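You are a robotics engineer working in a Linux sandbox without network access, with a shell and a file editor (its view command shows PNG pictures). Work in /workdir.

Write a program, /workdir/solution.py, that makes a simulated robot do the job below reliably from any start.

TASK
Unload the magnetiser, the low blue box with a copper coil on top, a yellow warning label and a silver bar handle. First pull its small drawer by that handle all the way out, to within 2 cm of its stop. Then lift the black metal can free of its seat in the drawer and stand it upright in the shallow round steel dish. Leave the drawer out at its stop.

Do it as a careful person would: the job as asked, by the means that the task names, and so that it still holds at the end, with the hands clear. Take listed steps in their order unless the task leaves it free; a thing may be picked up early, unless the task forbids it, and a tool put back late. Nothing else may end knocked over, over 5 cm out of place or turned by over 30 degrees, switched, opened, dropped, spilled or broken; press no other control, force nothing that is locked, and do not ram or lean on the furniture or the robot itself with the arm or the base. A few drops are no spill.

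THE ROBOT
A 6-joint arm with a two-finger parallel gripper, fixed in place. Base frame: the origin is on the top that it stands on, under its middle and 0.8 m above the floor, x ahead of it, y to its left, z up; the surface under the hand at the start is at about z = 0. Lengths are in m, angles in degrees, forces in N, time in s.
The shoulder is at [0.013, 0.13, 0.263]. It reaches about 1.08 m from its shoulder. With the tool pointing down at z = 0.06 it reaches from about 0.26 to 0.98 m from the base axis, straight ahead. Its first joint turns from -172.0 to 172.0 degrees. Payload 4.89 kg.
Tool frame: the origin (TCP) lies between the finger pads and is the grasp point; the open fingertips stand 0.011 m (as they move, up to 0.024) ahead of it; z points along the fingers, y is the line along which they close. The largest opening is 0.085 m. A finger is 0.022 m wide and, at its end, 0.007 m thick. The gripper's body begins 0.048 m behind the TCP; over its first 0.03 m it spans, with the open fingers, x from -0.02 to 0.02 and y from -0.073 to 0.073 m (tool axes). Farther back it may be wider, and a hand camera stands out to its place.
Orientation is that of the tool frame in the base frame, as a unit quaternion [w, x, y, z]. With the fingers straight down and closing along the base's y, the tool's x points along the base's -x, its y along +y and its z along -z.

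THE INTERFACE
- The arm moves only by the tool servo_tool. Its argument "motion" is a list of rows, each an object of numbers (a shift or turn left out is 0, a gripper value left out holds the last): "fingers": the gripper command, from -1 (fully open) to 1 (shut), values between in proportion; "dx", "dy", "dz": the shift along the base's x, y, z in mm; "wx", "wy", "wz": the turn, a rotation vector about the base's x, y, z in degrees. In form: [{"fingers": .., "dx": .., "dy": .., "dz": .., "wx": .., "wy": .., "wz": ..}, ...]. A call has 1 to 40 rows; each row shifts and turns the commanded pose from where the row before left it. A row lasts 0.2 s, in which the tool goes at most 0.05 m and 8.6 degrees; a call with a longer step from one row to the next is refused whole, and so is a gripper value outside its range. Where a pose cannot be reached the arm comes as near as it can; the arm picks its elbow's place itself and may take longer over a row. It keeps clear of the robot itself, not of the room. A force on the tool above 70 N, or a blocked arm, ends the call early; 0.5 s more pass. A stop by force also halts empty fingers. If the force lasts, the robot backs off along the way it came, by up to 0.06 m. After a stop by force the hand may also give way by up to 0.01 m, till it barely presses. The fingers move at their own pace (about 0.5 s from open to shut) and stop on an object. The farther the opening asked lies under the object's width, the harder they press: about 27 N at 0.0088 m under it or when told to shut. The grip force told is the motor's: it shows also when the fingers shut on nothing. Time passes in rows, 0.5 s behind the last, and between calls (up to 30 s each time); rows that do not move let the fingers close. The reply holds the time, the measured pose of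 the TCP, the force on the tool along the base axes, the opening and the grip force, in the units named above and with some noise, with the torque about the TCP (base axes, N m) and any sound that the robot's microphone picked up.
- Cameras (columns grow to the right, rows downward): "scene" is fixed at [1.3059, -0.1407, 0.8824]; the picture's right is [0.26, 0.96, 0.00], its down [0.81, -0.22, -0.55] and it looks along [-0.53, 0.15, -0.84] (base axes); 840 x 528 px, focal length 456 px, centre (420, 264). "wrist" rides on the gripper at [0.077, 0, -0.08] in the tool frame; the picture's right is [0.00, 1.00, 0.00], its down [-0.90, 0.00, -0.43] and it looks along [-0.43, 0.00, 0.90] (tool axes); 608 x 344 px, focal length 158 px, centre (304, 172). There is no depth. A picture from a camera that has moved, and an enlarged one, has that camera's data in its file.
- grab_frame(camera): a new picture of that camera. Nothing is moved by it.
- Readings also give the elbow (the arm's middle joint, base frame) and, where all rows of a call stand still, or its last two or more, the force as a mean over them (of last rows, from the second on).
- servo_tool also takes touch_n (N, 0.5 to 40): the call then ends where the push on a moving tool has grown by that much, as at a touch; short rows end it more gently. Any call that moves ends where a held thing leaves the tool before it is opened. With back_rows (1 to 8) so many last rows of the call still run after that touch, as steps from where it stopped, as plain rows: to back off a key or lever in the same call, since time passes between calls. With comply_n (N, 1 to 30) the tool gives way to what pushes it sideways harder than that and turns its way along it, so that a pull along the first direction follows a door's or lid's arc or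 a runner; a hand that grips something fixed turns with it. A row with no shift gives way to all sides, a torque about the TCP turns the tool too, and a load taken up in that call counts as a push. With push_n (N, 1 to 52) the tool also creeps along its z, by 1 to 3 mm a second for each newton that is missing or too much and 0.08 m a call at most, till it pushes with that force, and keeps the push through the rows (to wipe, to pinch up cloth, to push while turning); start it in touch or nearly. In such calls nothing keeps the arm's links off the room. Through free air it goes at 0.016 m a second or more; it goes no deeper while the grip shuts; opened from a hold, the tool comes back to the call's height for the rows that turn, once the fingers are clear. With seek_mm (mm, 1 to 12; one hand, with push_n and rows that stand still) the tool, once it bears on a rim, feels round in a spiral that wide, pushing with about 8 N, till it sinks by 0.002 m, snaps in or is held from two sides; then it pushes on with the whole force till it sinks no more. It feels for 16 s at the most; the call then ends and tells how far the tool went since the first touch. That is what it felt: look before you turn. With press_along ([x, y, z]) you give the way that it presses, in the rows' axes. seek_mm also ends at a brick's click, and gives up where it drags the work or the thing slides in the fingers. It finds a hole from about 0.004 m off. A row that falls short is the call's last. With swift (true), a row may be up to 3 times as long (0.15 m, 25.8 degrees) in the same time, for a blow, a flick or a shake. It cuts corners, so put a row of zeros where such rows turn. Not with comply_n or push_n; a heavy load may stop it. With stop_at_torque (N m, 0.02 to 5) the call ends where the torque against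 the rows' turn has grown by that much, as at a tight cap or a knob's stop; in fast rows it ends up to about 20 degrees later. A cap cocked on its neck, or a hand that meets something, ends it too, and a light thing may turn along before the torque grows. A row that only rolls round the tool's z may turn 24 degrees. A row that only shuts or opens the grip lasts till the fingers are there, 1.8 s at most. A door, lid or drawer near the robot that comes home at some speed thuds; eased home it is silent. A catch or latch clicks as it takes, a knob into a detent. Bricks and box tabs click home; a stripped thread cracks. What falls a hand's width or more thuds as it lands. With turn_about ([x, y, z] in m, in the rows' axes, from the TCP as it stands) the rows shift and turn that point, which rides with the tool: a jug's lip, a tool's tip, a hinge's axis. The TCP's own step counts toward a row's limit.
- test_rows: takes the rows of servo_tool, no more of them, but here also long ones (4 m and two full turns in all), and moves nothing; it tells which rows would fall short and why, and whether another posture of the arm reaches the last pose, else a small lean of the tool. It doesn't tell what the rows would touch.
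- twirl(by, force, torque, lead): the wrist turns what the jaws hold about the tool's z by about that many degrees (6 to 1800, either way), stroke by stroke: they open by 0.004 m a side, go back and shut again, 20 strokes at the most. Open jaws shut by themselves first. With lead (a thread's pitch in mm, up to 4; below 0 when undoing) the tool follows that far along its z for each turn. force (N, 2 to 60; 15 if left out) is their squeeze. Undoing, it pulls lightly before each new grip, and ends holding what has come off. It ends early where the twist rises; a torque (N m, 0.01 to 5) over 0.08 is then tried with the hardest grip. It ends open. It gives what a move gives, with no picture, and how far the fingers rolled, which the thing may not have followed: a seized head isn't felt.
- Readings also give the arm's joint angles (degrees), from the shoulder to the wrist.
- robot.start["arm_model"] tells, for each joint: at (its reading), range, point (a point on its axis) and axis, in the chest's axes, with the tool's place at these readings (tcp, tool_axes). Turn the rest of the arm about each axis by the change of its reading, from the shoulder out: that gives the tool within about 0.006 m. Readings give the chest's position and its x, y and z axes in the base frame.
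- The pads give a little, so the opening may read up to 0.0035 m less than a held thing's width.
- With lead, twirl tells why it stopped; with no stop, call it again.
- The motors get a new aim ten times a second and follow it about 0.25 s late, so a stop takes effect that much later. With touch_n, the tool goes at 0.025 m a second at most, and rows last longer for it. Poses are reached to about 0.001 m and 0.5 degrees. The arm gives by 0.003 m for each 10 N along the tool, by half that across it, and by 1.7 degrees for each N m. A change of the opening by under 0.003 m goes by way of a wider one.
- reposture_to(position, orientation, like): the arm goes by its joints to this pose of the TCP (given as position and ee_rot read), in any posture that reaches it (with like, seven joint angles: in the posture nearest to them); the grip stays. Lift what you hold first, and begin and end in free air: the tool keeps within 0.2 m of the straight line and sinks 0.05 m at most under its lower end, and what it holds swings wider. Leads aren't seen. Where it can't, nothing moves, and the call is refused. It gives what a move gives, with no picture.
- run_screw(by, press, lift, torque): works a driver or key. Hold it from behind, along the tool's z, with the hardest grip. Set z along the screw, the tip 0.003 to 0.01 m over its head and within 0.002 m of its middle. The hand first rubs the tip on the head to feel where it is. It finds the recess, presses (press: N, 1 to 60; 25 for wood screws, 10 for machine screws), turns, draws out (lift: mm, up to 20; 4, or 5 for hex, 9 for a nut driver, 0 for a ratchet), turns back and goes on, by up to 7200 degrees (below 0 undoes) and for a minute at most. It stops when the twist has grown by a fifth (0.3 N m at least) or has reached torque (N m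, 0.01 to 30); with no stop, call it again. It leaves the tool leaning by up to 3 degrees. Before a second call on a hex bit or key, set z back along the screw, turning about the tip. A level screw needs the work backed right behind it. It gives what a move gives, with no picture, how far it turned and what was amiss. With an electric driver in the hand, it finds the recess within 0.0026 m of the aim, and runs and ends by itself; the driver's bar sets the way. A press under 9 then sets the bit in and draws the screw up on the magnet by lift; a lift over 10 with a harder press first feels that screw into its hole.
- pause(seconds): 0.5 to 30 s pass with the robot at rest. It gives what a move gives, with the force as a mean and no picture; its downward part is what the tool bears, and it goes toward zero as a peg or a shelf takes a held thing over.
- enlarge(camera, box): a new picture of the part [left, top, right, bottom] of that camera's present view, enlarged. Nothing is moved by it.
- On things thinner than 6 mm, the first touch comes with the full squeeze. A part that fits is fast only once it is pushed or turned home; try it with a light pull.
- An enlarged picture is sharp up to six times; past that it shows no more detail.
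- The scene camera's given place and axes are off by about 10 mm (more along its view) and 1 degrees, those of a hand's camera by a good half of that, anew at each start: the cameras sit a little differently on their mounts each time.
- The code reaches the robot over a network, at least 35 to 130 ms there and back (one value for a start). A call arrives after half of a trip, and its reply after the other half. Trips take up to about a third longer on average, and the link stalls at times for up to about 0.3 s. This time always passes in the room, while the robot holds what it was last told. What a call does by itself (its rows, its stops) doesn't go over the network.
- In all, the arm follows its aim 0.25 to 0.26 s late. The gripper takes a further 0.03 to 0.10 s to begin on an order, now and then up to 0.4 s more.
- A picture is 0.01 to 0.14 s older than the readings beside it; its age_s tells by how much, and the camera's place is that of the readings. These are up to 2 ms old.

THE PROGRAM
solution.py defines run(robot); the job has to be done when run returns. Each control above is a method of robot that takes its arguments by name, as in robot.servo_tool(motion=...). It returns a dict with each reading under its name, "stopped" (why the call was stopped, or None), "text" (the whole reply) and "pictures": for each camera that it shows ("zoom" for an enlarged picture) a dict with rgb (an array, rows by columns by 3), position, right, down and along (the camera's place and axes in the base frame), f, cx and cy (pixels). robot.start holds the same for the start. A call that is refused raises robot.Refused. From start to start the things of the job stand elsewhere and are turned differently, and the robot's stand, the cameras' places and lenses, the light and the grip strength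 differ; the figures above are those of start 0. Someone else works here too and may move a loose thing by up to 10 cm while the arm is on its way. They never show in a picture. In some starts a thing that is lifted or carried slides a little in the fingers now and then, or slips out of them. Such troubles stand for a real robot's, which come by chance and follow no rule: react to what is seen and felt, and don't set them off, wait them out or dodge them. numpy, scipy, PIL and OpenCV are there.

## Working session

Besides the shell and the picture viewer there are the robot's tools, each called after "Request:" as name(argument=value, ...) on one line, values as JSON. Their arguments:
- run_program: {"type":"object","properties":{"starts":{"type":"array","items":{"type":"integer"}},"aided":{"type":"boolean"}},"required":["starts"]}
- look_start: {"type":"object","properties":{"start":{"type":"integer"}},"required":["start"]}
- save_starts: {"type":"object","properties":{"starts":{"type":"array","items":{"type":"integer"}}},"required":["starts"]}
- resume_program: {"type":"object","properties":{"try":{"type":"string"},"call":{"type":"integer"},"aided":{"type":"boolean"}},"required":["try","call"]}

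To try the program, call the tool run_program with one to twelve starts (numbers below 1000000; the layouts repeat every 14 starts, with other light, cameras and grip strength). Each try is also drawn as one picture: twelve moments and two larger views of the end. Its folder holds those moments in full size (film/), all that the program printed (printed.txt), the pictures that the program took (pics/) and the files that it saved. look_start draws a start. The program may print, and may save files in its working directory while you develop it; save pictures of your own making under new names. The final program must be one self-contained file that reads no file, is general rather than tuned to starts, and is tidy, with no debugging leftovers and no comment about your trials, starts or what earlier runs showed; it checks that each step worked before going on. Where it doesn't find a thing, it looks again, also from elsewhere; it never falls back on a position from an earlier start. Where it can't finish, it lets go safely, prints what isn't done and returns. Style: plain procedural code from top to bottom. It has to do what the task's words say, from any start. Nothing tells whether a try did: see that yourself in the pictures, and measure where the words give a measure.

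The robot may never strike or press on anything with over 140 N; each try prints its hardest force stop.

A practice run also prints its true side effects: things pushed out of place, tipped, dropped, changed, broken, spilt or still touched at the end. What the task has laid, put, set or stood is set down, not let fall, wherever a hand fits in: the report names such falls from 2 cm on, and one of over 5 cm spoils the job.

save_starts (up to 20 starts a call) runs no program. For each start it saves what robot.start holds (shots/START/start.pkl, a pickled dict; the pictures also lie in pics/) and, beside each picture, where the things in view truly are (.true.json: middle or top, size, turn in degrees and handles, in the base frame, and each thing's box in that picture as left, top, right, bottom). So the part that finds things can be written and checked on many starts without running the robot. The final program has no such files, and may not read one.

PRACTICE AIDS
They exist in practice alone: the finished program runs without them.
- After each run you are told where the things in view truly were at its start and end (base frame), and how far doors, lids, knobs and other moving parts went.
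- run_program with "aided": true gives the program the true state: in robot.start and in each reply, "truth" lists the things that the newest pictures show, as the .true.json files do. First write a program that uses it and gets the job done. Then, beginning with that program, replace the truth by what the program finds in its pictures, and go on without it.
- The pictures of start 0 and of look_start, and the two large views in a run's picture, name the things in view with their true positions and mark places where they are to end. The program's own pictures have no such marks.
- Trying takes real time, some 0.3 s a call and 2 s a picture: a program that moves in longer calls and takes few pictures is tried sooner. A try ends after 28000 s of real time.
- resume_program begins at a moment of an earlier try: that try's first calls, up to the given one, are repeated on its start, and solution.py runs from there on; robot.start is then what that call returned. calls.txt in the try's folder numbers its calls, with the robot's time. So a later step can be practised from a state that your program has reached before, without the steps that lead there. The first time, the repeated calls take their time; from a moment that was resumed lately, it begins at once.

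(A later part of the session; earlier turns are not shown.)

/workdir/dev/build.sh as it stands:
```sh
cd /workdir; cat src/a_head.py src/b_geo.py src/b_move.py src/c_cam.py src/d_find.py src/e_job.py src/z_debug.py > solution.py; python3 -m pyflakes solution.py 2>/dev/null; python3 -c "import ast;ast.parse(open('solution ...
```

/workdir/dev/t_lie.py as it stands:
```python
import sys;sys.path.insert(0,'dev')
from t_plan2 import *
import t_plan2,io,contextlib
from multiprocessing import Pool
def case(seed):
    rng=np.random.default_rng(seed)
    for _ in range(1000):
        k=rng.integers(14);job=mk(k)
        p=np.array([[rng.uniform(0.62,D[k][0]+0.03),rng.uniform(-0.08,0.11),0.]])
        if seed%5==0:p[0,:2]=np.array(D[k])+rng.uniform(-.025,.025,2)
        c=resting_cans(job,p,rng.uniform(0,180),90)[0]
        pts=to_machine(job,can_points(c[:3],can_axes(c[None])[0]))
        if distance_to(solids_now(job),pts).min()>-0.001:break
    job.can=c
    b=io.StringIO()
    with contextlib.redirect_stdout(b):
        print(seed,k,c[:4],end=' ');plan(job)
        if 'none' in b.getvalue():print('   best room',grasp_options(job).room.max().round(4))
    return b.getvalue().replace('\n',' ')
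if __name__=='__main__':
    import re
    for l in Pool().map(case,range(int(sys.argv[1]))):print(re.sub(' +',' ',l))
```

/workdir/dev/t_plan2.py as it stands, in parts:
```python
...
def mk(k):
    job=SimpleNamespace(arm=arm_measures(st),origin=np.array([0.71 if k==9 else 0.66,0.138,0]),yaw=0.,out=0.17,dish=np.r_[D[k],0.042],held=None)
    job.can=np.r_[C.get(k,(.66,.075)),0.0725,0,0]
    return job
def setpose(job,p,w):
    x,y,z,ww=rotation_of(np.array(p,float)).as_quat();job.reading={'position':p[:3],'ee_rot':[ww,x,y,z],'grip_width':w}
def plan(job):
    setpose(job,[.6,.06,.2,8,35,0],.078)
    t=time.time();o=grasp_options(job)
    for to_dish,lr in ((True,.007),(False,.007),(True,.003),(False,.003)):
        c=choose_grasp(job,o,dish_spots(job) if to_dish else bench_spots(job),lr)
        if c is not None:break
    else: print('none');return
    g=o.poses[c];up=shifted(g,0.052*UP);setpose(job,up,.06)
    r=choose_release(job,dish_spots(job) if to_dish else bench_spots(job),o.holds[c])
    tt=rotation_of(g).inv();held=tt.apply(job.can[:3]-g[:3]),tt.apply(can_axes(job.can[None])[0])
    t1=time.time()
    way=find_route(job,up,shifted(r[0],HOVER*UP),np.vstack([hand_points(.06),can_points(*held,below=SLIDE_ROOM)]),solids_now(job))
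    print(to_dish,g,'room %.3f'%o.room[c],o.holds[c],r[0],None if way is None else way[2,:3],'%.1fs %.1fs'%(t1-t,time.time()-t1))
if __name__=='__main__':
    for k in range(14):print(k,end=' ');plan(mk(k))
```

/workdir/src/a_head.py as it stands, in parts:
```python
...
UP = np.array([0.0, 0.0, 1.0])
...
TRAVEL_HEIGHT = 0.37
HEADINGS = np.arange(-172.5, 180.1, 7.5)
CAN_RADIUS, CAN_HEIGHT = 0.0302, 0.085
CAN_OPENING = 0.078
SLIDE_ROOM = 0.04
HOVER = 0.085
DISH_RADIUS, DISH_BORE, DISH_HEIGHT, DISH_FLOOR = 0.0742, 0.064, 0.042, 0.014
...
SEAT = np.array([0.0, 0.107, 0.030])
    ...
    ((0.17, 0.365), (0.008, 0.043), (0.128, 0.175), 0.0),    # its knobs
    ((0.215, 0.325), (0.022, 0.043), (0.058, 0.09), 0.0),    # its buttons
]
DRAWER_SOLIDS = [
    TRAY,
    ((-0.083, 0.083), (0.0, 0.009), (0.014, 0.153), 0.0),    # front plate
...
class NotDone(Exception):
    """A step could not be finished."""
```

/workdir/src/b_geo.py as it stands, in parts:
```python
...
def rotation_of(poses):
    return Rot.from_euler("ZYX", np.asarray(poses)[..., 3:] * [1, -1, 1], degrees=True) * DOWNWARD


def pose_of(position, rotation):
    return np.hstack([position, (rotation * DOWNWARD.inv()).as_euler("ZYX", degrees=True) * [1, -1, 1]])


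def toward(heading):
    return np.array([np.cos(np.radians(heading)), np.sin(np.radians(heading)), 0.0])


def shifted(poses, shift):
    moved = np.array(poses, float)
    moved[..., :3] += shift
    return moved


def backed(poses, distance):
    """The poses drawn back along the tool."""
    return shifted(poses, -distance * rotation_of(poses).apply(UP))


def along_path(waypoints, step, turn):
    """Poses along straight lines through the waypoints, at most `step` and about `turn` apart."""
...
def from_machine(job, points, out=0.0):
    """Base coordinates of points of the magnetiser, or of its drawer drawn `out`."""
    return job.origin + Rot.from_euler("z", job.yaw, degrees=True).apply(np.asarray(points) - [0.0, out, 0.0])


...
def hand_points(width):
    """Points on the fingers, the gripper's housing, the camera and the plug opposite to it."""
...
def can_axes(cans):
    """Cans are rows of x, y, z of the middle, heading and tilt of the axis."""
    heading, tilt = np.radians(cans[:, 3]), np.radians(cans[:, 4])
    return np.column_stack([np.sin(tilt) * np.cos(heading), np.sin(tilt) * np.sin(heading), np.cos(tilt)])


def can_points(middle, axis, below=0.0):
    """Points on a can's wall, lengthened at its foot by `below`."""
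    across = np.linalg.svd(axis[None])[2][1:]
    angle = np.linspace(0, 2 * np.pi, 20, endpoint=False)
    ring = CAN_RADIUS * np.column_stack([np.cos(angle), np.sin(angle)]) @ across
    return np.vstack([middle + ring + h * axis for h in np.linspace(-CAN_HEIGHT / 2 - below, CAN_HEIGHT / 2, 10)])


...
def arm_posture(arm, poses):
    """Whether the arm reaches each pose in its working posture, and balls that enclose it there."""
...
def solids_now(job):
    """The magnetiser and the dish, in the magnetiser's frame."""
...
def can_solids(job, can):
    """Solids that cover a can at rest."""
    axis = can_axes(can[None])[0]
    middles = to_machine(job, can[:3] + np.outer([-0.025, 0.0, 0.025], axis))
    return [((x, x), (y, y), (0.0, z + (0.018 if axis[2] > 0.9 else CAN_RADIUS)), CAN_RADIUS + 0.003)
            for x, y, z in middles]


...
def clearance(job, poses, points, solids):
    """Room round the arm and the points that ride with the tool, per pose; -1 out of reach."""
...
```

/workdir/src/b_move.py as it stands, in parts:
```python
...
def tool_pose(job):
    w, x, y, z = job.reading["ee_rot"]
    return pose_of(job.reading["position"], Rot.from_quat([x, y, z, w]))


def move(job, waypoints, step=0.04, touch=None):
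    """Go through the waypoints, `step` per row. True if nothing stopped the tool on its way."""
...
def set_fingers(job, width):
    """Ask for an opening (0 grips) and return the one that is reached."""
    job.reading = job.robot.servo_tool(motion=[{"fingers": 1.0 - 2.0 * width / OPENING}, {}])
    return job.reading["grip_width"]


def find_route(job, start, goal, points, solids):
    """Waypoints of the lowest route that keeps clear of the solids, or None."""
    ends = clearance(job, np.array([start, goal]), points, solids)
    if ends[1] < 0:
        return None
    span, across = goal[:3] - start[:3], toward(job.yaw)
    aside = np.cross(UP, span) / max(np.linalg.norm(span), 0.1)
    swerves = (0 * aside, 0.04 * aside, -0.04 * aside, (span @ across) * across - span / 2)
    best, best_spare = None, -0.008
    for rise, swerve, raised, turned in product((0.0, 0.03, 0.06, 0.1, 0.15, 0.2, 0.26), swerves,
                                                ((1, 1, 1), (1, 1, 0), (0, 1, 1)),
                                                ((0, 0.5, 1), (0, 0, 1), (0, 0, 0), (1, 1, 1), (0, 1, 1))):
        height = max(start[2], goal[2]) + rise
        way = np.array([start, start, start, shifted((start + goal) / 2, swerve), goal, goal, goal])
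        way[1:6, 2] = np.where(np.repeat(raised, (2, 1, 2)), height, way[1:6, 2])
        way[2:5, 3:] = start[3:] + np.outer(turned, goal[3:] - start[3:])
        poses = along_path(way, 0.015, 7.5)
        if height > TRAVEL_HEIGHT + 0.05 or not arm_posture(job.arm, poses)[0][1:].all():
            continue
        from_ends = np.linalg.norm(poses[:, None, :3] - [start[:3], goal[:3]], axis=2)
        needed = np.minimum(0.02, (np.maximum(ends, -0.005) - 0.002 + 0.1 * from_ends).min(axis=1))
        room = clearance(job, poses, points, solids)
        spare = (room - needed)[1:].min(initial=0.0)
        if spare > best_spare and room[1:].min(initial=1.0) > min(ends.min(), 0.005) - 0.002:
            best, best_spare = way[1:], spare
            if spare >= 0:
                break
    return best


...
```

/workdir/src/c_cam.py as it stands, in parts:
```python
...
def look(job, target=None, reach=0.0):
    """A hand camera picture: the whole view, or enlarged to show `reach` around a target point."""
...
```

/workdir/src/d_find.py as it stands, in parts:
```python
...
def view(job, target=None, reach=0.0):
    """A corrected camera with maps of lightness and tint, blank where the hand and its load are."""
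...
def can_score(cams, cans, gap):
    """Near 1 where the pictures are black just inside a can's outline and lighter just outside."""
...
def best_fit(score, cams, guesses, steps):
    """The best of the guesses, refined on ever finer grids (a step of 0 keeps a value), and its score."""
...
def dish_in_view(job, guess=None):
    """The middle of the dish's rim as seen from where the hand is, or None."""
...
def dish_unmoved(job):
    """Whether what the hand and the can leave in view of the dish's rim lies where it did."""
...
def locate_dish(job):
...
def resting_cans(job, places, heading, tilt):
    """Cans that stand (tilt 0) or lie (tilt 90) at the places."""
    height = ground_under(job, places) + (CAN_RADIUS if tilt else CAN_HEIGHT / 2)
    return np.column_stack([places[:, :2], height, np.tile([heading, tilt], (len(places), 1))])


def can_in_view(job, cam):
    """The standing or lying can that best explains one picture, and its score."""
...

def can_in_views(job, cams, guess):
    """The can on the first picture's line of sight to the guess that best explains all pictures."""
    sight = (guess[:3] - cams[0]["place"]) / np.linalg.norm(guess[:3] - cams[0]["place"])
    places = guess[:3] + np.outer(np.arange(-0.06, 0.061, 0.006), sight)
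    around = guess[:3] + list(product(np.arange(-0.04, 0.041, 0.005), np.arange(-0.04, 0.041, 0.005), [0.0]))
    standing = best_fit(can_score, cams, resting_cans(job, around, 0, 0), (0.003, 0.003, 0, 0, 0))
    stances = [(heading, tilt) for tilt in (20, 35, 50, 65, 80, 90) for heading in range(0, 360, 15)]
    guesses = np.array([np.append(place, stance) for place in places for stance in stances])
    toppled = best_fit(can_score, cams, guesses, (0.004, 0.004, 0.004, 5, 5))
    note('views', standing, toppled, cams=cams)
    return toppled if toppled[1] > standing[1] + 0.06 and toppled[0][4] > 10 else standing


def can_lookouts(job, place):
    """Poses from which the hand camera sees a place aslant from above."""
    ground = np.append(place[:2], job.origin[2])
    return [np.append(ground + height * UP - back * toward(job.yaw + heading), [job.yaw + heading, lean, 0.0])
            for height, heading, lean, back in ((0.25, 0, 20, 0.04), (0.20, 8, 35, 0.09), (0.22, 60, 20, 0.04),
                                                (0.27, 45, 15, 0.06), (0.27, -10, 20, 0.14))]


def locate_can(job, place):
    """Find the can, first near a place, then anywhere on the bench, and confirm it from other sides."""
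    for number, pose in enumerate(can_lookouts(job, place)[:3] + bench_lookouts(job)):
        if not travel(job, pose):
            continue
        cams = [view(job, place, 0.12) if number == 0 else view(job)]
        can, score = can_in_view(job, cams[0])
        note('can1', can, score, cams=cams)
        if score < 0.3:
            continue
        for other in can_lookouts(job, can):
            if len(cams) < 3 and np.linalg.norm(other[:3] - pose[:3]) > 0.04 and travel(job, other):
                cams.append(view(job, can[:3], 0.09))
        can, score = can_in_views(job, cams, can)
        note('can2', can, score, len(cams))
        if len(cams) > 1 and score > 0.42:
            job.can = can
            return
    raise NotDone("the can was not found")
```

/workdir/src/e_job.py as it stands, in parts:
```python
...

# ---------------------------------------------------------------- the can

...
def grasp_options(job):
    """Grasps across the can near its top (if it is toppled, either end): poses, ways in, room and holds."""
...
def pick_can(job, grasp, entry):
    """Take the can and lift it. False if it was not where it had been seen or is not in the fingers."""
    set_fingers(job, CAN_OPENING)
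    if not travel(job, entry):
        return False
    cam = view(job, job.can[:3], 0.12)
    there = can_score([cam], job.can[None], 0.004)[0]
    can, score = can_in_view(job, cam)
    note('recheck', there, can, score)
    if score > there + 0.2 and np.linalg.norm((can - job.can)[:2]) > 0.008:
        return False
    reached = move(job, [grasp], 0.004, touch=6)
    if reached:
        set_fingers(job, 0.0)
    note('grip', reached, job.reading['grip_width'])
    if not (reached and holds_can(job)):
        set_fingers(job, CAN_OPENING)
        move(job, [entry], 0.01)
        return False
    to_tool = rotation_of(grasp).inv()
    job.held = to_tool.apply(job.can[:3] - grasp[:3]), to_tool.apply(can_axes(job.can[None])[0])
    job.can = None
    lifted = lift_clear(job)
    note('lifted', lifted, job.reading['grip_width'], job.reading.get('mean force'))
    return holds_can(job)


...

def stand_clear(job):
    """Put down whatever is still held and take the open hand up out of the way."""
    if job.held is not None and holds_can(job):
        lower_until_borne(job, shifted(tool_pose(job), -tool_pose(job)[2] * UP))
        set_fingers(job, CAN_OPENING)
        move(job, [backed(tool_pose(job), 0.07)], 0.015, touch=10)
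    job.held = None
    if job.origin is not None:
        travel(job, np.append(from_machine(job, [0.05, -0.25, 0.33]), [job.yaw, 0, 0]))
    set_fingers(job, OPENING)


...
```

```bash
cd /workdir; python3 - <<'E'
def sub(f,a,b):
    s=open(f).read(); assert s.count(a)==1,(f,a,s.count(a)); open(f,'w').write(s.replace(a,b))
s=open('src/e_job.py').read()
a=s.index('# ---------------------------------------------------------------- the can');b=s.index('def stand_clear')
s=s[:a]+'''# ---------------------------------------------------------------- choosing how to hold the can

def room_to_enter(job, poses, width):
    """Per pose, the room on the better way in (along the tool or from above), and where it begins."""
    points, solids = hand_points(width), solids_now(job)
    room = np.tile(clearance(job, poses, points, solids), (2, 1))
    entries = np.array([backed(poses, 0.07), shifted(poses, 0.07 * UP)])
    for way, part in product(range(2), (0.25, 0.5, 0.75, 1.0)):
        open_yet = room[way] > -0.003
        if open_yet.any():
            between = (poses + part * (entries[way] - poses))[open_yet]
            room[way, open_yet] = np.minimum(room[way, open_yet], clearance(job, between, points, solids))
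    return room.max(axis=0), entries[room.argmax(axis=0), np.arange(len(poses))]


def hand_options(job, cans, holds, width):
    """The ways to have the fingers across one of the cans with one of the holds. A hold is the tool's
    lean against the can, its depth under the can's top and how far it stays short of the can's axis."""
    rows = np.array([np.concatenate([can, hold, [turn]]) for can, hold, turn in product(cans, holds, HEADINGS)])
    cans, holds = rows[:, :5], rows[:, 5:8]
    on_can = np.column_stack([np.zeros((len(rows), 3)), rows[:, 8], holds[:, 0], np.zeros(len(rows))])
    rotations = Rot.from_euler("ZY", cans[:, 3:], degrees=True) * rotation_of(on_can)
    places = cans[:, :3] + (CAN_HEIGHT / 2 - holds[:, 1:2]) * can_axes(cans) - holds[:, 2:] * rotations.apply(UP)
    keep = (rotations.apply(UP)[:, 2] < -0.25) & (np.abs(rotations.apply([0, 1, 0])[:, 2]) < 0.6)
    if not keep.any():
        return None
    poses = pose_of(places[keep], rotations[keep])
    room, entries = room_to_enter(job, poses, width)
    return SimpleNamespace(cans=cans[keep], holds=holds[keep], poses=poses, entries=entries, room=room)


def places_in_dish(job):
    """The can standing in the middle of the dish, or a little toward the robot."""
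    inward = np.append((job.arm.shoulder - job.dish)[:2], 0.0)
    return resting_cans(job, job.dish + np.outer([0.0, 0.007, 0.013], inward / np.linalg.norm(inward)), 0, 0)


def places_on_bench(job):
    """The can standing free on the bench before the control box, where the hand can take a new hold."""
    spots = from_machine(job, list(product((0.21, 0.25, 0.29, 0.33), (-0.11, -0.15, -0.075), [0.0])))
    free = np.linalg.norm((spots - job.dish)[:, :2], axis=1) > DISH_RADIUS + CAN_RADIUS + 0.025
    return resting_cans(job, spots[free][:3], 0, 0)


def places_to_lie(job):
    """A toppled can lying where there is room to take it by its end: in the dish or free on the bench."""
    spots = np.vstack([job.dish, places_on_bench(job)[:1, :3]])
    return np.vstack([resting_cans(job, spots, job.yaw + heading, 90) for heading in (0, 180)])


def release_options(job, places, hold):
    """The ways to put the can in one of the places with that hold, each with its merit; None if there is none."""
    options = hand_options(job, places, [hold], CAN_OPENING) if len(places) else None
    if options is None:
        return None
    above = clearance(job, shifted(options.poses, HOVER * UP), hand_points(2 * CAN_RADIUS), solids_now(job))
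    room = np.minimum(options.room, above)
    off_first = np.minimum(np.linalg.norm((options.cans - places[0])[:, :2], axis=1), 0.02)
    options.merit = np.where(room > 0.006, np.minimum(room, 0.015) - 0.25 * off_first, -np.inf)
    return options


def best_grasp(job, grasps, places, least_room):
    """The index of the roomiest deep grasp with which the can can be put in one of the places, or None."""
    lean, depth, short = grasps.holds.T
    own = 1.5 * np.minimum(grasps.room, 0.014) + 0.5 * (depth - short) - 4e-5 * np.abs(lean)
    own[grasps.room < least_room] = -np.inf
    best, best_merit = None, -np.inf
    while own.max() + 0.015 > best_merit:
        alike = np.flatnonzero((grasps.holds == grasps.holds[own.argmax()]).all(axis=1))
        releases = release_options(job, places, grasps.holds[alike[0]])
        if releases is not None:
            headings = grasps.poses[alike, 3, None]
            turning = np.abs(headings - releases.poses[:, 3]) + np.abs(headings - tool_pose(job)[3]) / 4
            total = (own[alike, None] + releases.merit - 2e-5 * turning).max(axis=1)
            if total.max() > best_merit:
                best, best_merit = alike[total.argmax()], total.max()
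        own[alike] = -np.inf
    return best


def choose_grasp(job):
    """A grasp that brings the can into the dish or, failing that, to a place for a better one."""
    toppled = job.can[4] > 0
    cans = [job.can, job.can + [0, 0, 0, 0, 180]] if toppled else [job.can]
    holds = list(product(range(-90, 91, 5), (0.030, 0.022), (0.0, 0.007) if toppled else [0.0]))
    goals = [places_in_dish, places_on_bench] + [places_to_lie] * int(toppled)
    for width, least_rooms in ((CAN_OPENING, (0.007, 0.004)), (NARROW_OPENING, (0.002, -0.002))):
        grasps = hand_options(job, cans, holds, width)
        for least_room, goal in product(least_rooms, goals):
            best = best_grasp(job, grasps, goal(job), least_room)
            if best is not None:
                note('grasp', goal.__name__, grasps.poses[best], grasps.room[best], grasps.holds[best], width)
                return SimpleNamespace(pose=grasps.poses[best], entry=grasps.entries[best], hold=grasps.holds[best],
                                       can=grasps.cans[best], width=width, goals=goals)
    raise NotDone("there is no room to grasp the can")


def choose_release(job, goals, hold):
    """The best release for the first of the goals that the held can can be brought to."""
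    for goal in goals:
        options = release_options(job, goal(job), hold)
        if options is None:
            continue
        merit = options.merit - 2e-5 * np.abs(options.poses[:, 3] - tool_pose(job)[3])
        for best in np.argsort(-merit)[:min(np.isfinite(merit).sum(), 8)]:
            hover = shifted(options.poses[best], HOVER * UP)
            route = route_to(job, hover)
            if route is not None:
                note('release', goal.__name__, options.poses[best], route[2, :3])
                return SimpleNamespace(pose=options.poses[best], way_out=options.entries[best], hover=hover,
                                       can=options.cans[best], route=route)
    raise NotDone("there is no place within reach for the can")


# ---------------------------------------------------------------- moving the can

def holds_can(job):
    return abs(job.reading["grip_width"] - 2 * CAN_RADIUS) < 0.009


def in_dish(job, can):
    return np.linalg.norm((can[:3] - job.dish)[:2]) < 0.036


def lift_clear(job):
    """Lift the can off its seat, then on upward by the way with the most room."""
    off_seat = shifted(tool_pose(job), 0.012 * UP)
    points = np.vstack([hand_points(2 * CAN_RADIUS), can_points(*job.held)])
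    ways = []
    for aside in ([0, 0, 0], [0, -0.012, 0], [0, 0.012, 0], [0.015, 0, 0], [-0.015, 0, 0]):
        clear = shifted(off_seat, from_machine(job, aside) - job.origin)
        ways.append([off_seat, clear, shifted(clear, 0.04 * UP)])
        ways.append([off_seat, clear, shifted(backed(clear, 0.03), 0.02 * UP)])
    rooms = [clearance(job, along_path(way, 0.008, 5), points, solids_now(job)) for way in ways]
    merits = [room.min() + 0.5 * min(room[-1], 0.02) - 1e-4 * k for k, room in enumerate(rooms)]
    move(job, ways[np.argmax(merits)], 0.005, touch=15)


def pick_can(job, grasp):
    """Take the can and lift it. False if it was not where it had been seen or is not in the fingers."""
    set_fingers(job, grasp.width)
    if not travel(job, grasp.entry):
        return False
    cam = view(job, job.can[:3], 0.12)
    there = can_score([cam], job.can[None], 0.004)[0]
    can, score = can_in_view(job, cam)
    note('recheck', there, can, score)
    if score > there + 0.2 and np.linalg.norm((can - job.can)[:2]) > 0.008:
        return False
    reached = move(job, [grasp.pose], 0.004, touch=6)
    if reached:
        set_fingers(job, 0.0)
    note('grip', reached, job.reading['grip_width'], tool_pose(job) - grasp.pose)
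    if not (reached and holds_can(job)):
        set_fingers(job, grasp.width)
        move(job, [grasp.entry], 0.01)
        return False
    to_tool = rotation_of(grasp.pose).inv()
    job.held = to_tool.apply(grasp.can[:3] - grasp.pose[:3]), to_tool.apply(can_axes(grasp.can[None])[0])
    job.can = None
    lift_clear(job)
    note('lifted', job.reading['stopped'], job.reading['grip_width'], job.reading.get('mean force'))
    return holds_can(job)


def relocate_dish(job, hover):
    """With the can in hand, look round for the dish from above where it was. False if it is not seen."""
    for shift, turn in ((0.0, 0), (0.04, 0), (0.0, 60), (0.0, -60), (-0.06, 0), (0.0, 120), (0.0, -120), (0.09, 0)):
        pose = hover + np.append(shift * toward(hover[3]) + abs(shift) / 2 * UP, [turn, 0.0, 0.0])
        dish = dish_in_view(job, job.dish) if travel(job, pose) else None
        if dish is not None:
            job.dish = dish
            return True
        if not holds_can(job):
            break
    return False


def mean_push(job):
    """The upward force on the tool at rest."""
    job.reading = job.robot.pause(seconds=0.5)
    return job.reading["mean force"][2]


def lower_until_borne(job, lowest):
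    """Lower the can until what lies under it bears its weight. False if nothing does."""
    hanging = mean_push(job)
    for _ in range(5):
        touched = not move(job, [lowest], 0.004, touch=3.5)
        if touched:
            move(job, [shifted(tool_pose(job), -0.0012 * UP)])
        borne = mean_push(job) > hanging + 2.0
        note('setdown', touched, borne, hanging, job.reading['mean force'], tool_pose(job)[2] - lowest[2])
        if borne or not touched or not holds_can(job):
            break
    return borne and holds_can(job)


def set_down(job, release):
    """Put the can down, let go and draw the hand back. False if nothing took it over."""
    if not lower_until_borne(job, shifted(release.pose, -0.015 * UP)):
        return False
    set_fingers(job, CAN_OPENING)
    job.held, job.can = None, release.can
    move(job, [tool_pose(job) + release.way_out - release.pose], 0.015)
    return True


def carry_can(job, grasp):
    """Bring the held can to the dish, or to a place for a new hold. False if it leaves the fingers."""
    goals = grasp.goals
    for _ in range(5):
        release, dish = choose_release(job, goals, grasp.hold), job.dish
        arrived = move(job, release.route, CARRY_STEP)
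        if arrived and in_dish(job, release.can) and not dish_unmoved(job):
            seen = relocate_dish(job, release.hover)
            goals = goals if seen else [places_on_bench]
            arrived = seen and np.linalg.norm(job.dish - dish) < 0.006 and travel(job, release.hover)
        if arrived and set_down(job, release):
            return True
        if not holds_can(job):
            return False
    raise NotDone("the can could not be set down")


def after_slip(job):
    """The can has left the fingers: rise clear of it and let it come to rest. Returns where to look."""
    pose = tool_pose(job)
    note('SLIP', pose, job.reading['stopped'])
    job.held = None
    travel(job, shifted(pose, 0.06 * UP))
    set_fingers(job, CAN_OPENING)
    job.reading = job.robot.pause(seconds=2.0)
    return np.append(pose[:2], job.origin[2] + 0.05)


def unload_can(job):
    """Look, pick and place until the can, set down by the hand, is seen standing in the dish."""
    place, set_by_hand = from_machine(job, SEAT + UP * CAN_HEIGHT / 2, job.out), False
    for _ in range(10):
        locate_dish(job)
        locate_can(job, place)
        if set_by_hand and job.can[4] == 0 and in_dish(job, job.can):
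            return
        grasp = choose_grasp(job)
        set_by_hand = pick_can(job, grasp) and carry_can(job, grasp)
        place = job.can[:3] if job.held is None else after_slip(job)
    raise NotDone("the can does not stand in the dish")


'''+s[b:]
open('src/e_job.py','w').write(s)
sub('src/a_head.py','CAN_OPENING = 0.078\n','CAN_OPENING, NARROW_OPENING = 0.078, 0.070\nCARRY_STEP = 0.025\n')
s=open('src/b_move.py').read()
a=s.index('def find_route')
s=s[:a]+'''def candidate_routes(job, start, goal):
    """Waypoints of routes from start to goal, the low and straight ones first."""
    span, across = goal[:3] - start[:3], toward(job.yaw)
    aside = np.cross(UP, span) / max(np.linalg.norm(span), 0.1)
    swerves = (0 * aside, 0.04 * aside, -0.04 * aside, (span @ across) * across - span / 2)
    evenly, at_first, early, late, at_last = (0, 0.5, 1), (1, 1, 1), (0, 1, 1), (0, 0, 1), (0, 0, 0)
    timings = [(when, when) for when in (evenly, late, at_last, at_first, early)] + [(early, late), (late, early)]
    for rise, swerve, raised, (turn, tip) in product((0.0, 0.03, 0.06, 0.1, 0.15, 0.2, 0.26), swerves,
                                                     ((1, 1, 1), (1, 1, 0), (0, 1, 1)), timings):
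        height = max(start[2], goal[2]) + rise
        if height <= TRAVEL_HEIGHT + 0.05:
            way = np.array([start, start, start, shifted((start + goal) / 2, swerve), goal, goal, goal])
            way[1:6, 2] = np.where(np.repeat(raised, (2, 1, 2)), height, way[1:6, 2])
            way[2:5, 3:] = start[3:] + np.transpose([turn, tip, tip]) * (goal[3:] - start[3:])
            yield way


def route_to(job, goal):
    """Waypoints of the lowest route to a pose that keeps the hand and its load clear, or None."""
    start, goal = tool_pose(job), np.array(goal, float)
    points, solids = hand_points(job.reading["grip_width"]), solids_now(job)
    if job.held is not None:
        points = np.vstack([points, can_points(*job.held, below=SLIDE_ROOM)])
    elif job.can is not None:
        solids += can_solids(job, job.can)
    ends = clearance(job, np.array([start, goal]), points, solids)
    if ends[1] < -0.003:
        return None
    best, best_spare = None, -0.008
    for way in candidate_routes(job, start, goal):
        poses = along_path(way, 0.015, 7.5)
        if not arm_posture(job.arm, poses)[0][1:].all():
            continue
        from_ends = np.linalg.norm(poses[:, None, :3] - [start[:3], goal[:3]], axis=2)
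        needed = np.minimum(0.02, (np.where(ends > -1, ends, 0) - 0.002 + 0.1 * from_ends).min(axis=1))
        room = clearance(job, poses, points, solids)
        spare = (room - needed)[1:].min(initial=0.0)
        if spare > best_spare and room[1:].min(initial=1.0) > min(ends.min(), 0.005) - 0.002:
            best, best_spare = way[1:], spare
            if spare >= 0:
                break
    return best


def travel(job, goal):
    """Go to a pose by a clear route. False if there is none or the tool was stopped on it."""
    route = route_to(job, goal)
    note('route', goal, None if route is None else np.round(route[2, :3], 3))
    return route is not None and move(job, route, 0.04 if job.held is None else CARRY_STEP)


'''
open('src/b_move.py','w').write(s)
s=open('src/d_find.py').read()
a=s.index('def can_in_views');b=s.index('def locate_can')
s=s[:a]+'''def can_in_views(job, cams, guess):
    """The can near a guess that best explains all pictures: standing, lying flat or, least likely, propped up."""
    around = guess[:3] + list(product(np.arange(-0.04, 0.041, 0.005), np.arange(-0.04, 0.041, 0.005), [0.0]))
    sight = (guess[:3] - cams[0]["place"]) / np.linalg.norm(guess[:3] - cams[0]["place"])
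    flat = np.vstack([resting_cans(job, around, heading, 90) for heading in range(0, 180, 15)])
    propped = np.array([np.append(guess[:3] + far * sight, [heading, tilt]) for far, heading, tilt
                        in product(np.arange(-0.06, 0.061, 0.006), range(0, 360, 15), (20, 35, 50, 65, 80))])
    fits = [best_fit(can_score, cams, resting_cans(job, around, 0, 0), (0.003, 0.003, 0, 0, 0)),
            best_fit(can_score, cams, flat, (0.003, 0.003, 0, 5, 0)),
            best_fit(can_score, cams, propped, (0.004, 0.004, 0.004, 5, 5))]
    note('views', *fits, cams=cams)
    doubts = (0.0, 0.04, 0.08 if fits[2][0][4] > 10 else 1.0)
    return fits[np.argmax([score - doubt for (_, score), doubt in zip(fits, doubts)])]


def can_lookouts(job, place):
    """Poses from which the hand camera sees a place aslant from above."""
    ground = np.append(place[:2], job.origin[2])
    return [np.append(ground + height * UP - back * toward(job.yaw + heading), [job.yaw + heading, lean, 0.0])
            for height, heading, lean, back in ((0.25, 0, 20, 0.04), (0.20, 8, 35, 0.09), (0.22, 70, 0, -0.02),
                                                (0.24, 45, 25, 0.06), (0.27, -10, 20, 0.14))]


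'''+s[b:]
s=s.replace('''        for other in can_lookouts(job, can):
            if len(cams) < 3 and np.linalg.norm(other[:3] - pose[:3]) > 0.04 and travel(job, other):
''','''        for other in can_lookouts(job, can):
            new_side = np.linalg.norm(other[:3] - pose[:3]) > 0.08 or np.abs(other[3:] - pose[3:]).max() > 10
            if len(cams) < 3 and new_side and travel(job, other):
''')
s=s.replace('''    for number, pose in enumerate(can_lookouts(job, place)[:3]''','''    job.can = None
    for number, pose in enumerate(can_lookouts(job, place)[:3]''')
open('src/d_find.py','w').write(s)
s=open('dev/t_plan2.py').read()
s=s[:s.index('def plan')]+'''def plan(job):
    global note
    setpose(job,[.6,.06,.2,8,35,0],.078)
    t=time.time();log=[]
    note=lambda *a:log.append(a)
    try:
        g=choose_grasp(job);t1=time.time()
        setpose(job,shifted(g.pose,0.052*UP),.06)
        tt=rotation_of(g.pose).inv();job.held=tt.apply(g.can[:3]-g.pose[:3]),tt.apply(can_axes(g.can[None])[0]);job.can=None
        r=choose_release(job,g.goals,g.hold)
        print(log[0][1][7:],g.pose[3:].round(),'room %.3f'%log[0][3],g.hold,g.width,log[1][1][7:],r.pose[3:].round(),r.route[2,:3],'%.0fs %.0fs'%(t1-t,time.time()-t1))
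    except NotDone as e:print('FAIL',e,log)
if __name__=='__main__':
    for k in range(14):print(k,end=' ');plan(mk(k))
'''
open('dev/t_plan2.py','w').write(s)
s=open('dev/t_lie.py').read().replace("        if 'none' in b.getvalue():print('   best room',grasp_options(job).room.max().round(4))\n","")
open('dev/t_lie.py','w').write(s)
E
bash dev/build.sh; python3 dev/t_plan2.py | sed -E 's/ +/ /g'; time OMP_NUM_THREADS=1 timeout 460 python3 dev/t_lie.py 40 | cut -c1-170
```

```text
0 in_dish [ 8. 60. 0.] room 0.007 [60. 0.03 0. ] 0.078 in_dish [ 8. 60. 0.] [0.896 0.05 0.214] 6s 2s
1 in_dish [-128. -15. 0.] room 0.022 [-15. 0.03 0. ] 0.078 in_dish [-128. -15. 0.] [0.831 0.061 0.184] 5s 1s
2 in_dish [-53. -5. 0.] room 0.015 [-5. 0.03 0. ] 0.078 in_dish [-53. -5. 0.] [0.806 0.034 0.184] 5s 1s
3 in_dish [-135. -15. 0.] room 0.016 [-15. 0.03 0. ] 0.078 in_dish [-150. -15. 0.] [0.856 0.05 0.184] 5s 1s
4 in_dish [82. -0. 0.] room 0.014 [0. 0.03 0. ] 0.078 in_dish [82. -0. 0.] [0.788 0.05 0.184] 4s 1s
5 in_dish [-105. -25. 0.] room 0.015 [-25. 0.03 0. ] 0.078 in_dish [-120. -25. 0.] [0.832 0.059 0.184] 4s 1s
6 in_dish [-105. -35. 0.] room 0.016 [-35. 0.03 0. ] 0.078 in_dish [-142. -35. 0.] [0.867 0.059 0.184] 3s 1s
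7 in_dish [-112. -10. 0.] room 0.018 [-10. 0.03 0. ] 0.078 in_dish [-112. -10. 0.] [0.821 0.038 0.184] 5s 1s
8 in_dish [60. -5. 0.] room 0.017 [-5. 0.03 0. ] 0.078 in_dish [60. -5. 0.] [0.757 0.052 0.184] 5s 1s
9 in_dish [-53. -5. 0.] room 0.015 [-5. 0.03 0. ] 0.078 in_dish [-53. -5. 0.] [0.822 0.052 0.184] 6s 2s
10 in_dish [-53. -5. 0.] room 0.016 [-5. 0.03 0. ] 0.078 in_dish [-53. -5. 0.] [0.794 0.029 0.184] 6s 1s
11 in_dish [90. 10. 0.] room 0.015 [10. 0.03 0. ] 0.078 in_dish [90. 10. 0.] [0.752 0.068 0.154] 4s 0s
12 in_dish [-75. -0. 0.] room 0.016 [0. 0.03 0. ] 0.078 in_dish [-75. -0. 0.] [0.816 0.031 0.184] 5s 1s
13 in_dish [-53. -5. 0.] room 0.015 [-5. 0.03 0. ] 0.078 in_dish [-53. -5. 0.] [0.79 0.019 0.184] 6s 1s
0 9 [ 0.94 -0.049 0.044 24.317] in_dish [ 30. 19. -16.] room 0.007 [-70. 0.03 0.007] 0.078 to_lie [ 3. 20. -8.] [ 0.976 -0.012 0.122] 3s 4s 
1 3 [ 0.859 -0.075 0.03 135.632] in_dish [-44. 20. 0.] room 0.014 [-70. 0.03 0. ] 0.078 in_dish [-128. -70. 0.] [ 0.937 -0.02 0.184] 4s 0s 
2 11 [ 0.694 0.075 0.06 16.545] in_dish [17. 20. 0.] room 0.008 [-70. 0.03 0. ] 0.078 in_dish [-75. -70. 0.] [0.773 0.082 0.154] 3s 0s 
3 11 [ 0.679 0.072 0.06 104.789] to_lie [-75. -10. 0.] room 0.007 [80. 0.03 0.007] 0.078 to_lie [ 0. -10. 0.] [0.777 0.078 0.136] 2s 0s 
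4 2 [ 0.793 0.002 0.03 142.01 ] in_dish [-38. -35. -0.] room 0.013 [55. 0.03 0. ] 0.078 in_dish [45. 55. 0.] [ 0.952 -0.006 0.154] 4s 1s 
5 2 [ 0.964 0.003 0.044 123.157] to_lie [-57. -0. 15.] room 0.008 [90. 0.03 0.007] 0.078 to_lie [ 0. -0. 0.] [ 0.967 -0.007 0.136] 2s 0s 
6 6 [ 0.783 -0.01 0.03 67.409] in_dish [ 72. -30. 9.] room 0.012 [60. 0.03 0.007] 0.078 in_dish [53. 60. -0.] [ 0.926 -0.001 0.188] 2s 1s 
7 8 [0.688 0.086 0.06 0.948] to_lie [ 1. 0. 15.] room 0.007 [-90. 0.022 0.007] 0.078 to_lie [-0. -0. -8.] [0.799 0.056 0.152] 2s 1s 
8 0 [ 0.854 0.057 0.03 156.064] in_dish [-24. -25. -0.] room 0.014 [65. 0.03 0. ] 0.078 in_dish [-8. 65. 0.] [0.982 0.039 0.184] 3s 0s 
9 12 [ 0.635 -0.079 0.03 149.512] FAIL there is no room to grasp the can [] 
10 8 [ 0.809 -0.026 0.044 109.056] to_lie [-71. -0. -15.] room 0.008 [90. 0.03 0.007] 0.078 to_lie [ 0. -0. 8.] [ 0.889 -0.005 0.122] 2s 0s 
11 1 [0.826 0.034 0.03 5.164] in_dish [ 5. 20. 0.] room 0.014 [-70. 0.03 0. ] 0.078 in_dish [-128. -70. 0.] [0.908 0.04 0.184] 3s 0s 
12 9 [0.926 0.083 0.03 0.509] in_dish [-1. 15. 8.] room 0.003 [-75. 0.03 0.007] 0.07 in_dish [-97. -75. 0.] [0.917 0.016 0.156] 1s 0s 
13 12 [ 0.813 0.074 0.03 47.06 ] to_lie [47. -0. 7.] room 0.017 [90. 0.03 0.007] 0.078 to_lie [ 0. -0. 8.] [0.844 0.048 0.122] 2s 2s 
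14 1 [ 0.813 0.029 0.03 134.338] in_dish [-46. -45. -0.] room 0.013 [45. 0.03 0. ] 0.078 in_dish [53. 45. -0.] [0.912 0.033 0.184] 5s 0s 
15 10 [ 0.908 -0.019 0.044 175.716] in_dish [-4. 15. 0.] room 0.011 [-75. 0.03 0. ] 0.078 in_dish [-90. -75. 0.] [ 0.895 -0.016 0.154] 1s 0s 
16 7 [ 0.789 -0.062 0.03 62.654] in_dish [-102. -64. 17.] room 0.008 [25. 0.022 0. ] 0.078 in_dish [-53. 25. 0.] [ 0.895 -0.074 0.162] 5s 1s 
17 5 [ 0.858 -0.035 0.03 118.566] in_dish [-61. 25. 0.] room 0.014 [-65. 0.03 0. ] 0.078 in_dish [-112. -65. 0.] [ 0.931 -0.006 0.184] 4s 1s 
18 10 [ 0.765 -0.057 0.03 56.447] in_dish [-95. -61. 32.] room 0.006 [25. 0.022 0.007] 0.078 in_dish [-90. 25. -0.] [ 0.822 -0.045 0.168] 2s 0s 
19 4 [ 0.721 0.094 0.06 167.054] in_dish [ -4. -49. 12.] room 0.007 [40. 0.03 0.007] 0.078 in_dish [38. 40. 0.] [0.824 0.044 0.189] 2s 1s 
20 12 [ 0.817 -0.062 0.044 12.895] in_dish [-171. 14. 16.] room 0.009 [-75. 0.03 0.007] 0.078 in_dish [-97. -75. 0.] [ 0.826 -0.066 0.156] 3s 0s 
21 0 [ 0.844 -0.08 0.03 46.846] in_dish [ 47. -40. 0.] room 0.013 [50. 0.03 0. ] 0.078 in_dish [30. 50. -0.] [ 0.976 -0.022 0.184] 6s 0s 
22 11 [ 0.647 0.054 0.06 154.511] in_dish [-28. 20. 8.] room 0.008 [-70. 0.03 0. ] 0.078 in_dish [-75. -70. 0.] [0.745 0.078 0.184] 3s 1s 
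23 0 [ 0.947 -0.056 0.03 20.467] in_dish [20. 25. 0.] room 0.014 [-65. 0.03 0. ] 0.078 on_bench [-82. -65. 0.] [ 0.902 -0.016 0.14 ] 3s 3s 
24 5 [ 0.79 0.029 0.03 91.152] in_dish [-92. 20. 8.] room 0.008 [-70. 0.03 0. ] 0.078 in_dish [-128. -70. 0.] [0.9 0.027 0.414] 3s 4s 
25 12 [ 0.812 -0.063 0.044 24.824] in_dish [-155. 20. 0.] room 0.010 [-70. 0.03 0. ] 0.078 in_dish [-105. -70. -0.] [ 0.82 -0.057 0.154] 4s 0s 
26 9 [ 0.809 -0.047 0.03 91.182] in_dish [-72. -48. 23.] room 0.003 [40. 0.03 0.007] 0.07 in_dish [-68. 40. 0.] [ 0.929 -0.064 0.159] 5s 1s 
27 0 [ 0.78 -0.057 0.03 58.246] on_bench [-93. -61. 32.] room 0.006 [25. 0.022 0.007] 0.078 on_bench [-53. 25. 0.] [ 0.817 -0.025 0.154] 3s 0s 
28 9 [0.922 0.065 0.03 5.796] FAIL there is no room to grasp the can [] 
29 13 [ 0.787 0.019 0.03 47.737] in_dish [ 48. -25. -0.] room 0.010 [65. 0.03 0.007] 0.078 in_dish [45. 65. 0.] [ 0.837 -0.036 0.157] 2s 1s 
30 1 [ 1.008 0.061 0.044 156.164] to_lie [-24. -0. 15.] room 0.008 [-90. 0.03 0.007] 0.078 to_lie [-0. -0. -8.] [0.926 0.047 0.122] 1s 0s 
31 7 [ 0.647 0.048 0.06 85.058] to_lie [85. 5. 0.] room 0.008 [-85. 0.022 0.007] 0.078 to_lie [0. 5. 0.] [0.803 0.014 0.136] 2s 0s 
32 5 [ 0.851 -0.002 0.03 27.43 ] in_dish [-153. 20. 0.] room 0.014 [-70. 0.03 0. ] 0.078 in_dish [-128. -70. 0.] [1.01 0.004 0.154] 3s 0s 
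33 6 [ 0.9 -0.012 0.03 136.147] in_dish [-44. 20. 0.] room 0.014 [-70. 0.03 0. ] 0.078 in_dish [-128. -70. 0.] [ 0.974 -0.002 0.184] 3s 0s 
34 0 [ 0.866 0.07 0.03 158.53 ] in_dish [-18. -25. 8.] room 0.008 [65. 0.03 0. ] 0.078 in_dish [-8. 65. 0.] [0.989 0.046 0.184] 2s 0s 
35 10 [ 0.893 -0.026 0.044 52.135] in_dish [-128. 25. 0.] room 0.008 [-65. 0.03 0. ] 0.078 in_dish [-128. -65. 0.] [ 0.897 -0.015 0.154] 3s 0s 
36 12 [ 0.712 0.045 0.06 168.195] in_dish [ -3. 49. -12.] room 0.004 [-40. 0.03 0. ] 0.078 in_dish [ 30. -40. 0.] [0.784 0.024 0.184] 3s 1s 
37 2 [ 0.86 -0.067 0.03 126.504] in_dish [137. 17. -32.] room -0.002 [-70. 0.03 0.007] 0.07 to_lie [ 0. 20. 0.] [ 0.901 -0.043 0.136] 3s 4s 
38 3 [ 0.728 0.057 0.06 114.231] in_dish [104. 17. 32.] room 0.015 [-70. 0.03 0. ] 0.078 in_dish [-128. -70. 0.] [ 0.876 -0.003 0.214] 4s 3s 
39 7 [ 0.847 0.07 0.03 27.193] in_dish [-153. -25. 0.] room 0.017 [65. 0.03 0.007] 0.078 in_dish [52. 65. 0.] [0.906 0.03 0.187] 5s 1s 
real	1m22.735s
user	2m8.076s
sys	0m20.128s
```

```bash
cd /workdir; python3 - <<'E'
def sub(f,a,b):
    s=open(f).read(); assert s.count(a)==1,(f,a,s.count(a)); open(f,'w').write(s.replace(a,b))
sub('src/e_job.py','''    toppled = job.can[4] > 0
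    cans = [job.can, job.can + [0, 0, 0, 0, 180]] if toppled else [job.can]
    holds = list(product(range(-90, 91, 5), (0.030, 0.022), (0.0, 0.007) if toppled else [0.0]))
    goals = [places_in_dish, places_on_bench] + [places_to_lie] * int(toppled)
''','''    cans, goals = [job.can], [places_in_dish, places_on_bench]
    holds = list(product(range(-50, 51, 5), (0.030, 0.022), [0.0]))
    if job.can[4] > 0:
        cans.append(job.can + [0, 0, 0, 0, 180])
        goals.append(places_to_lie)
        holds = list(product(range(-90, 91, 5), (0.030, 0.022), (0.0, 0.007)))
''')
sub('src/a_head.py','''# its buttons
''','''# its buttons
    ((-0.9, -0.3), (0.0, 0.3), (0.0, 0.25), 0.0),            # kept clear for the machines to either side
    ((0.56, 0.9), (-0.15, 0.3), (0.0, 0.12), 0.0),
''')
E
bash dev/build.sh; python3 dev/t_plan2.py | sed -E 's/ +/ /g' | sed -n '1p;7p;10p'
```

```text
0 in_dish [-15. -50. 0.] room 0.007 [-50. 0.03 0. ] 0.078 in_dish [-150. -50. 0.] [0.896 0.05 0.184] 6s 1s
6 in_dish [-105. -35. 0.] room 0.016 [-35. 0.03 0. ] 0.078 in_dish [-142. -35. 0.] [0.867 0.059 0.184] 3s 1s
9 in_dish [-53. -5. 0.] room 0.015 [-5. 0.03 0. ] 0.078 in_dish [-53. -5. 0.] [0.822 0.052 0.184] 5s 2s
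```

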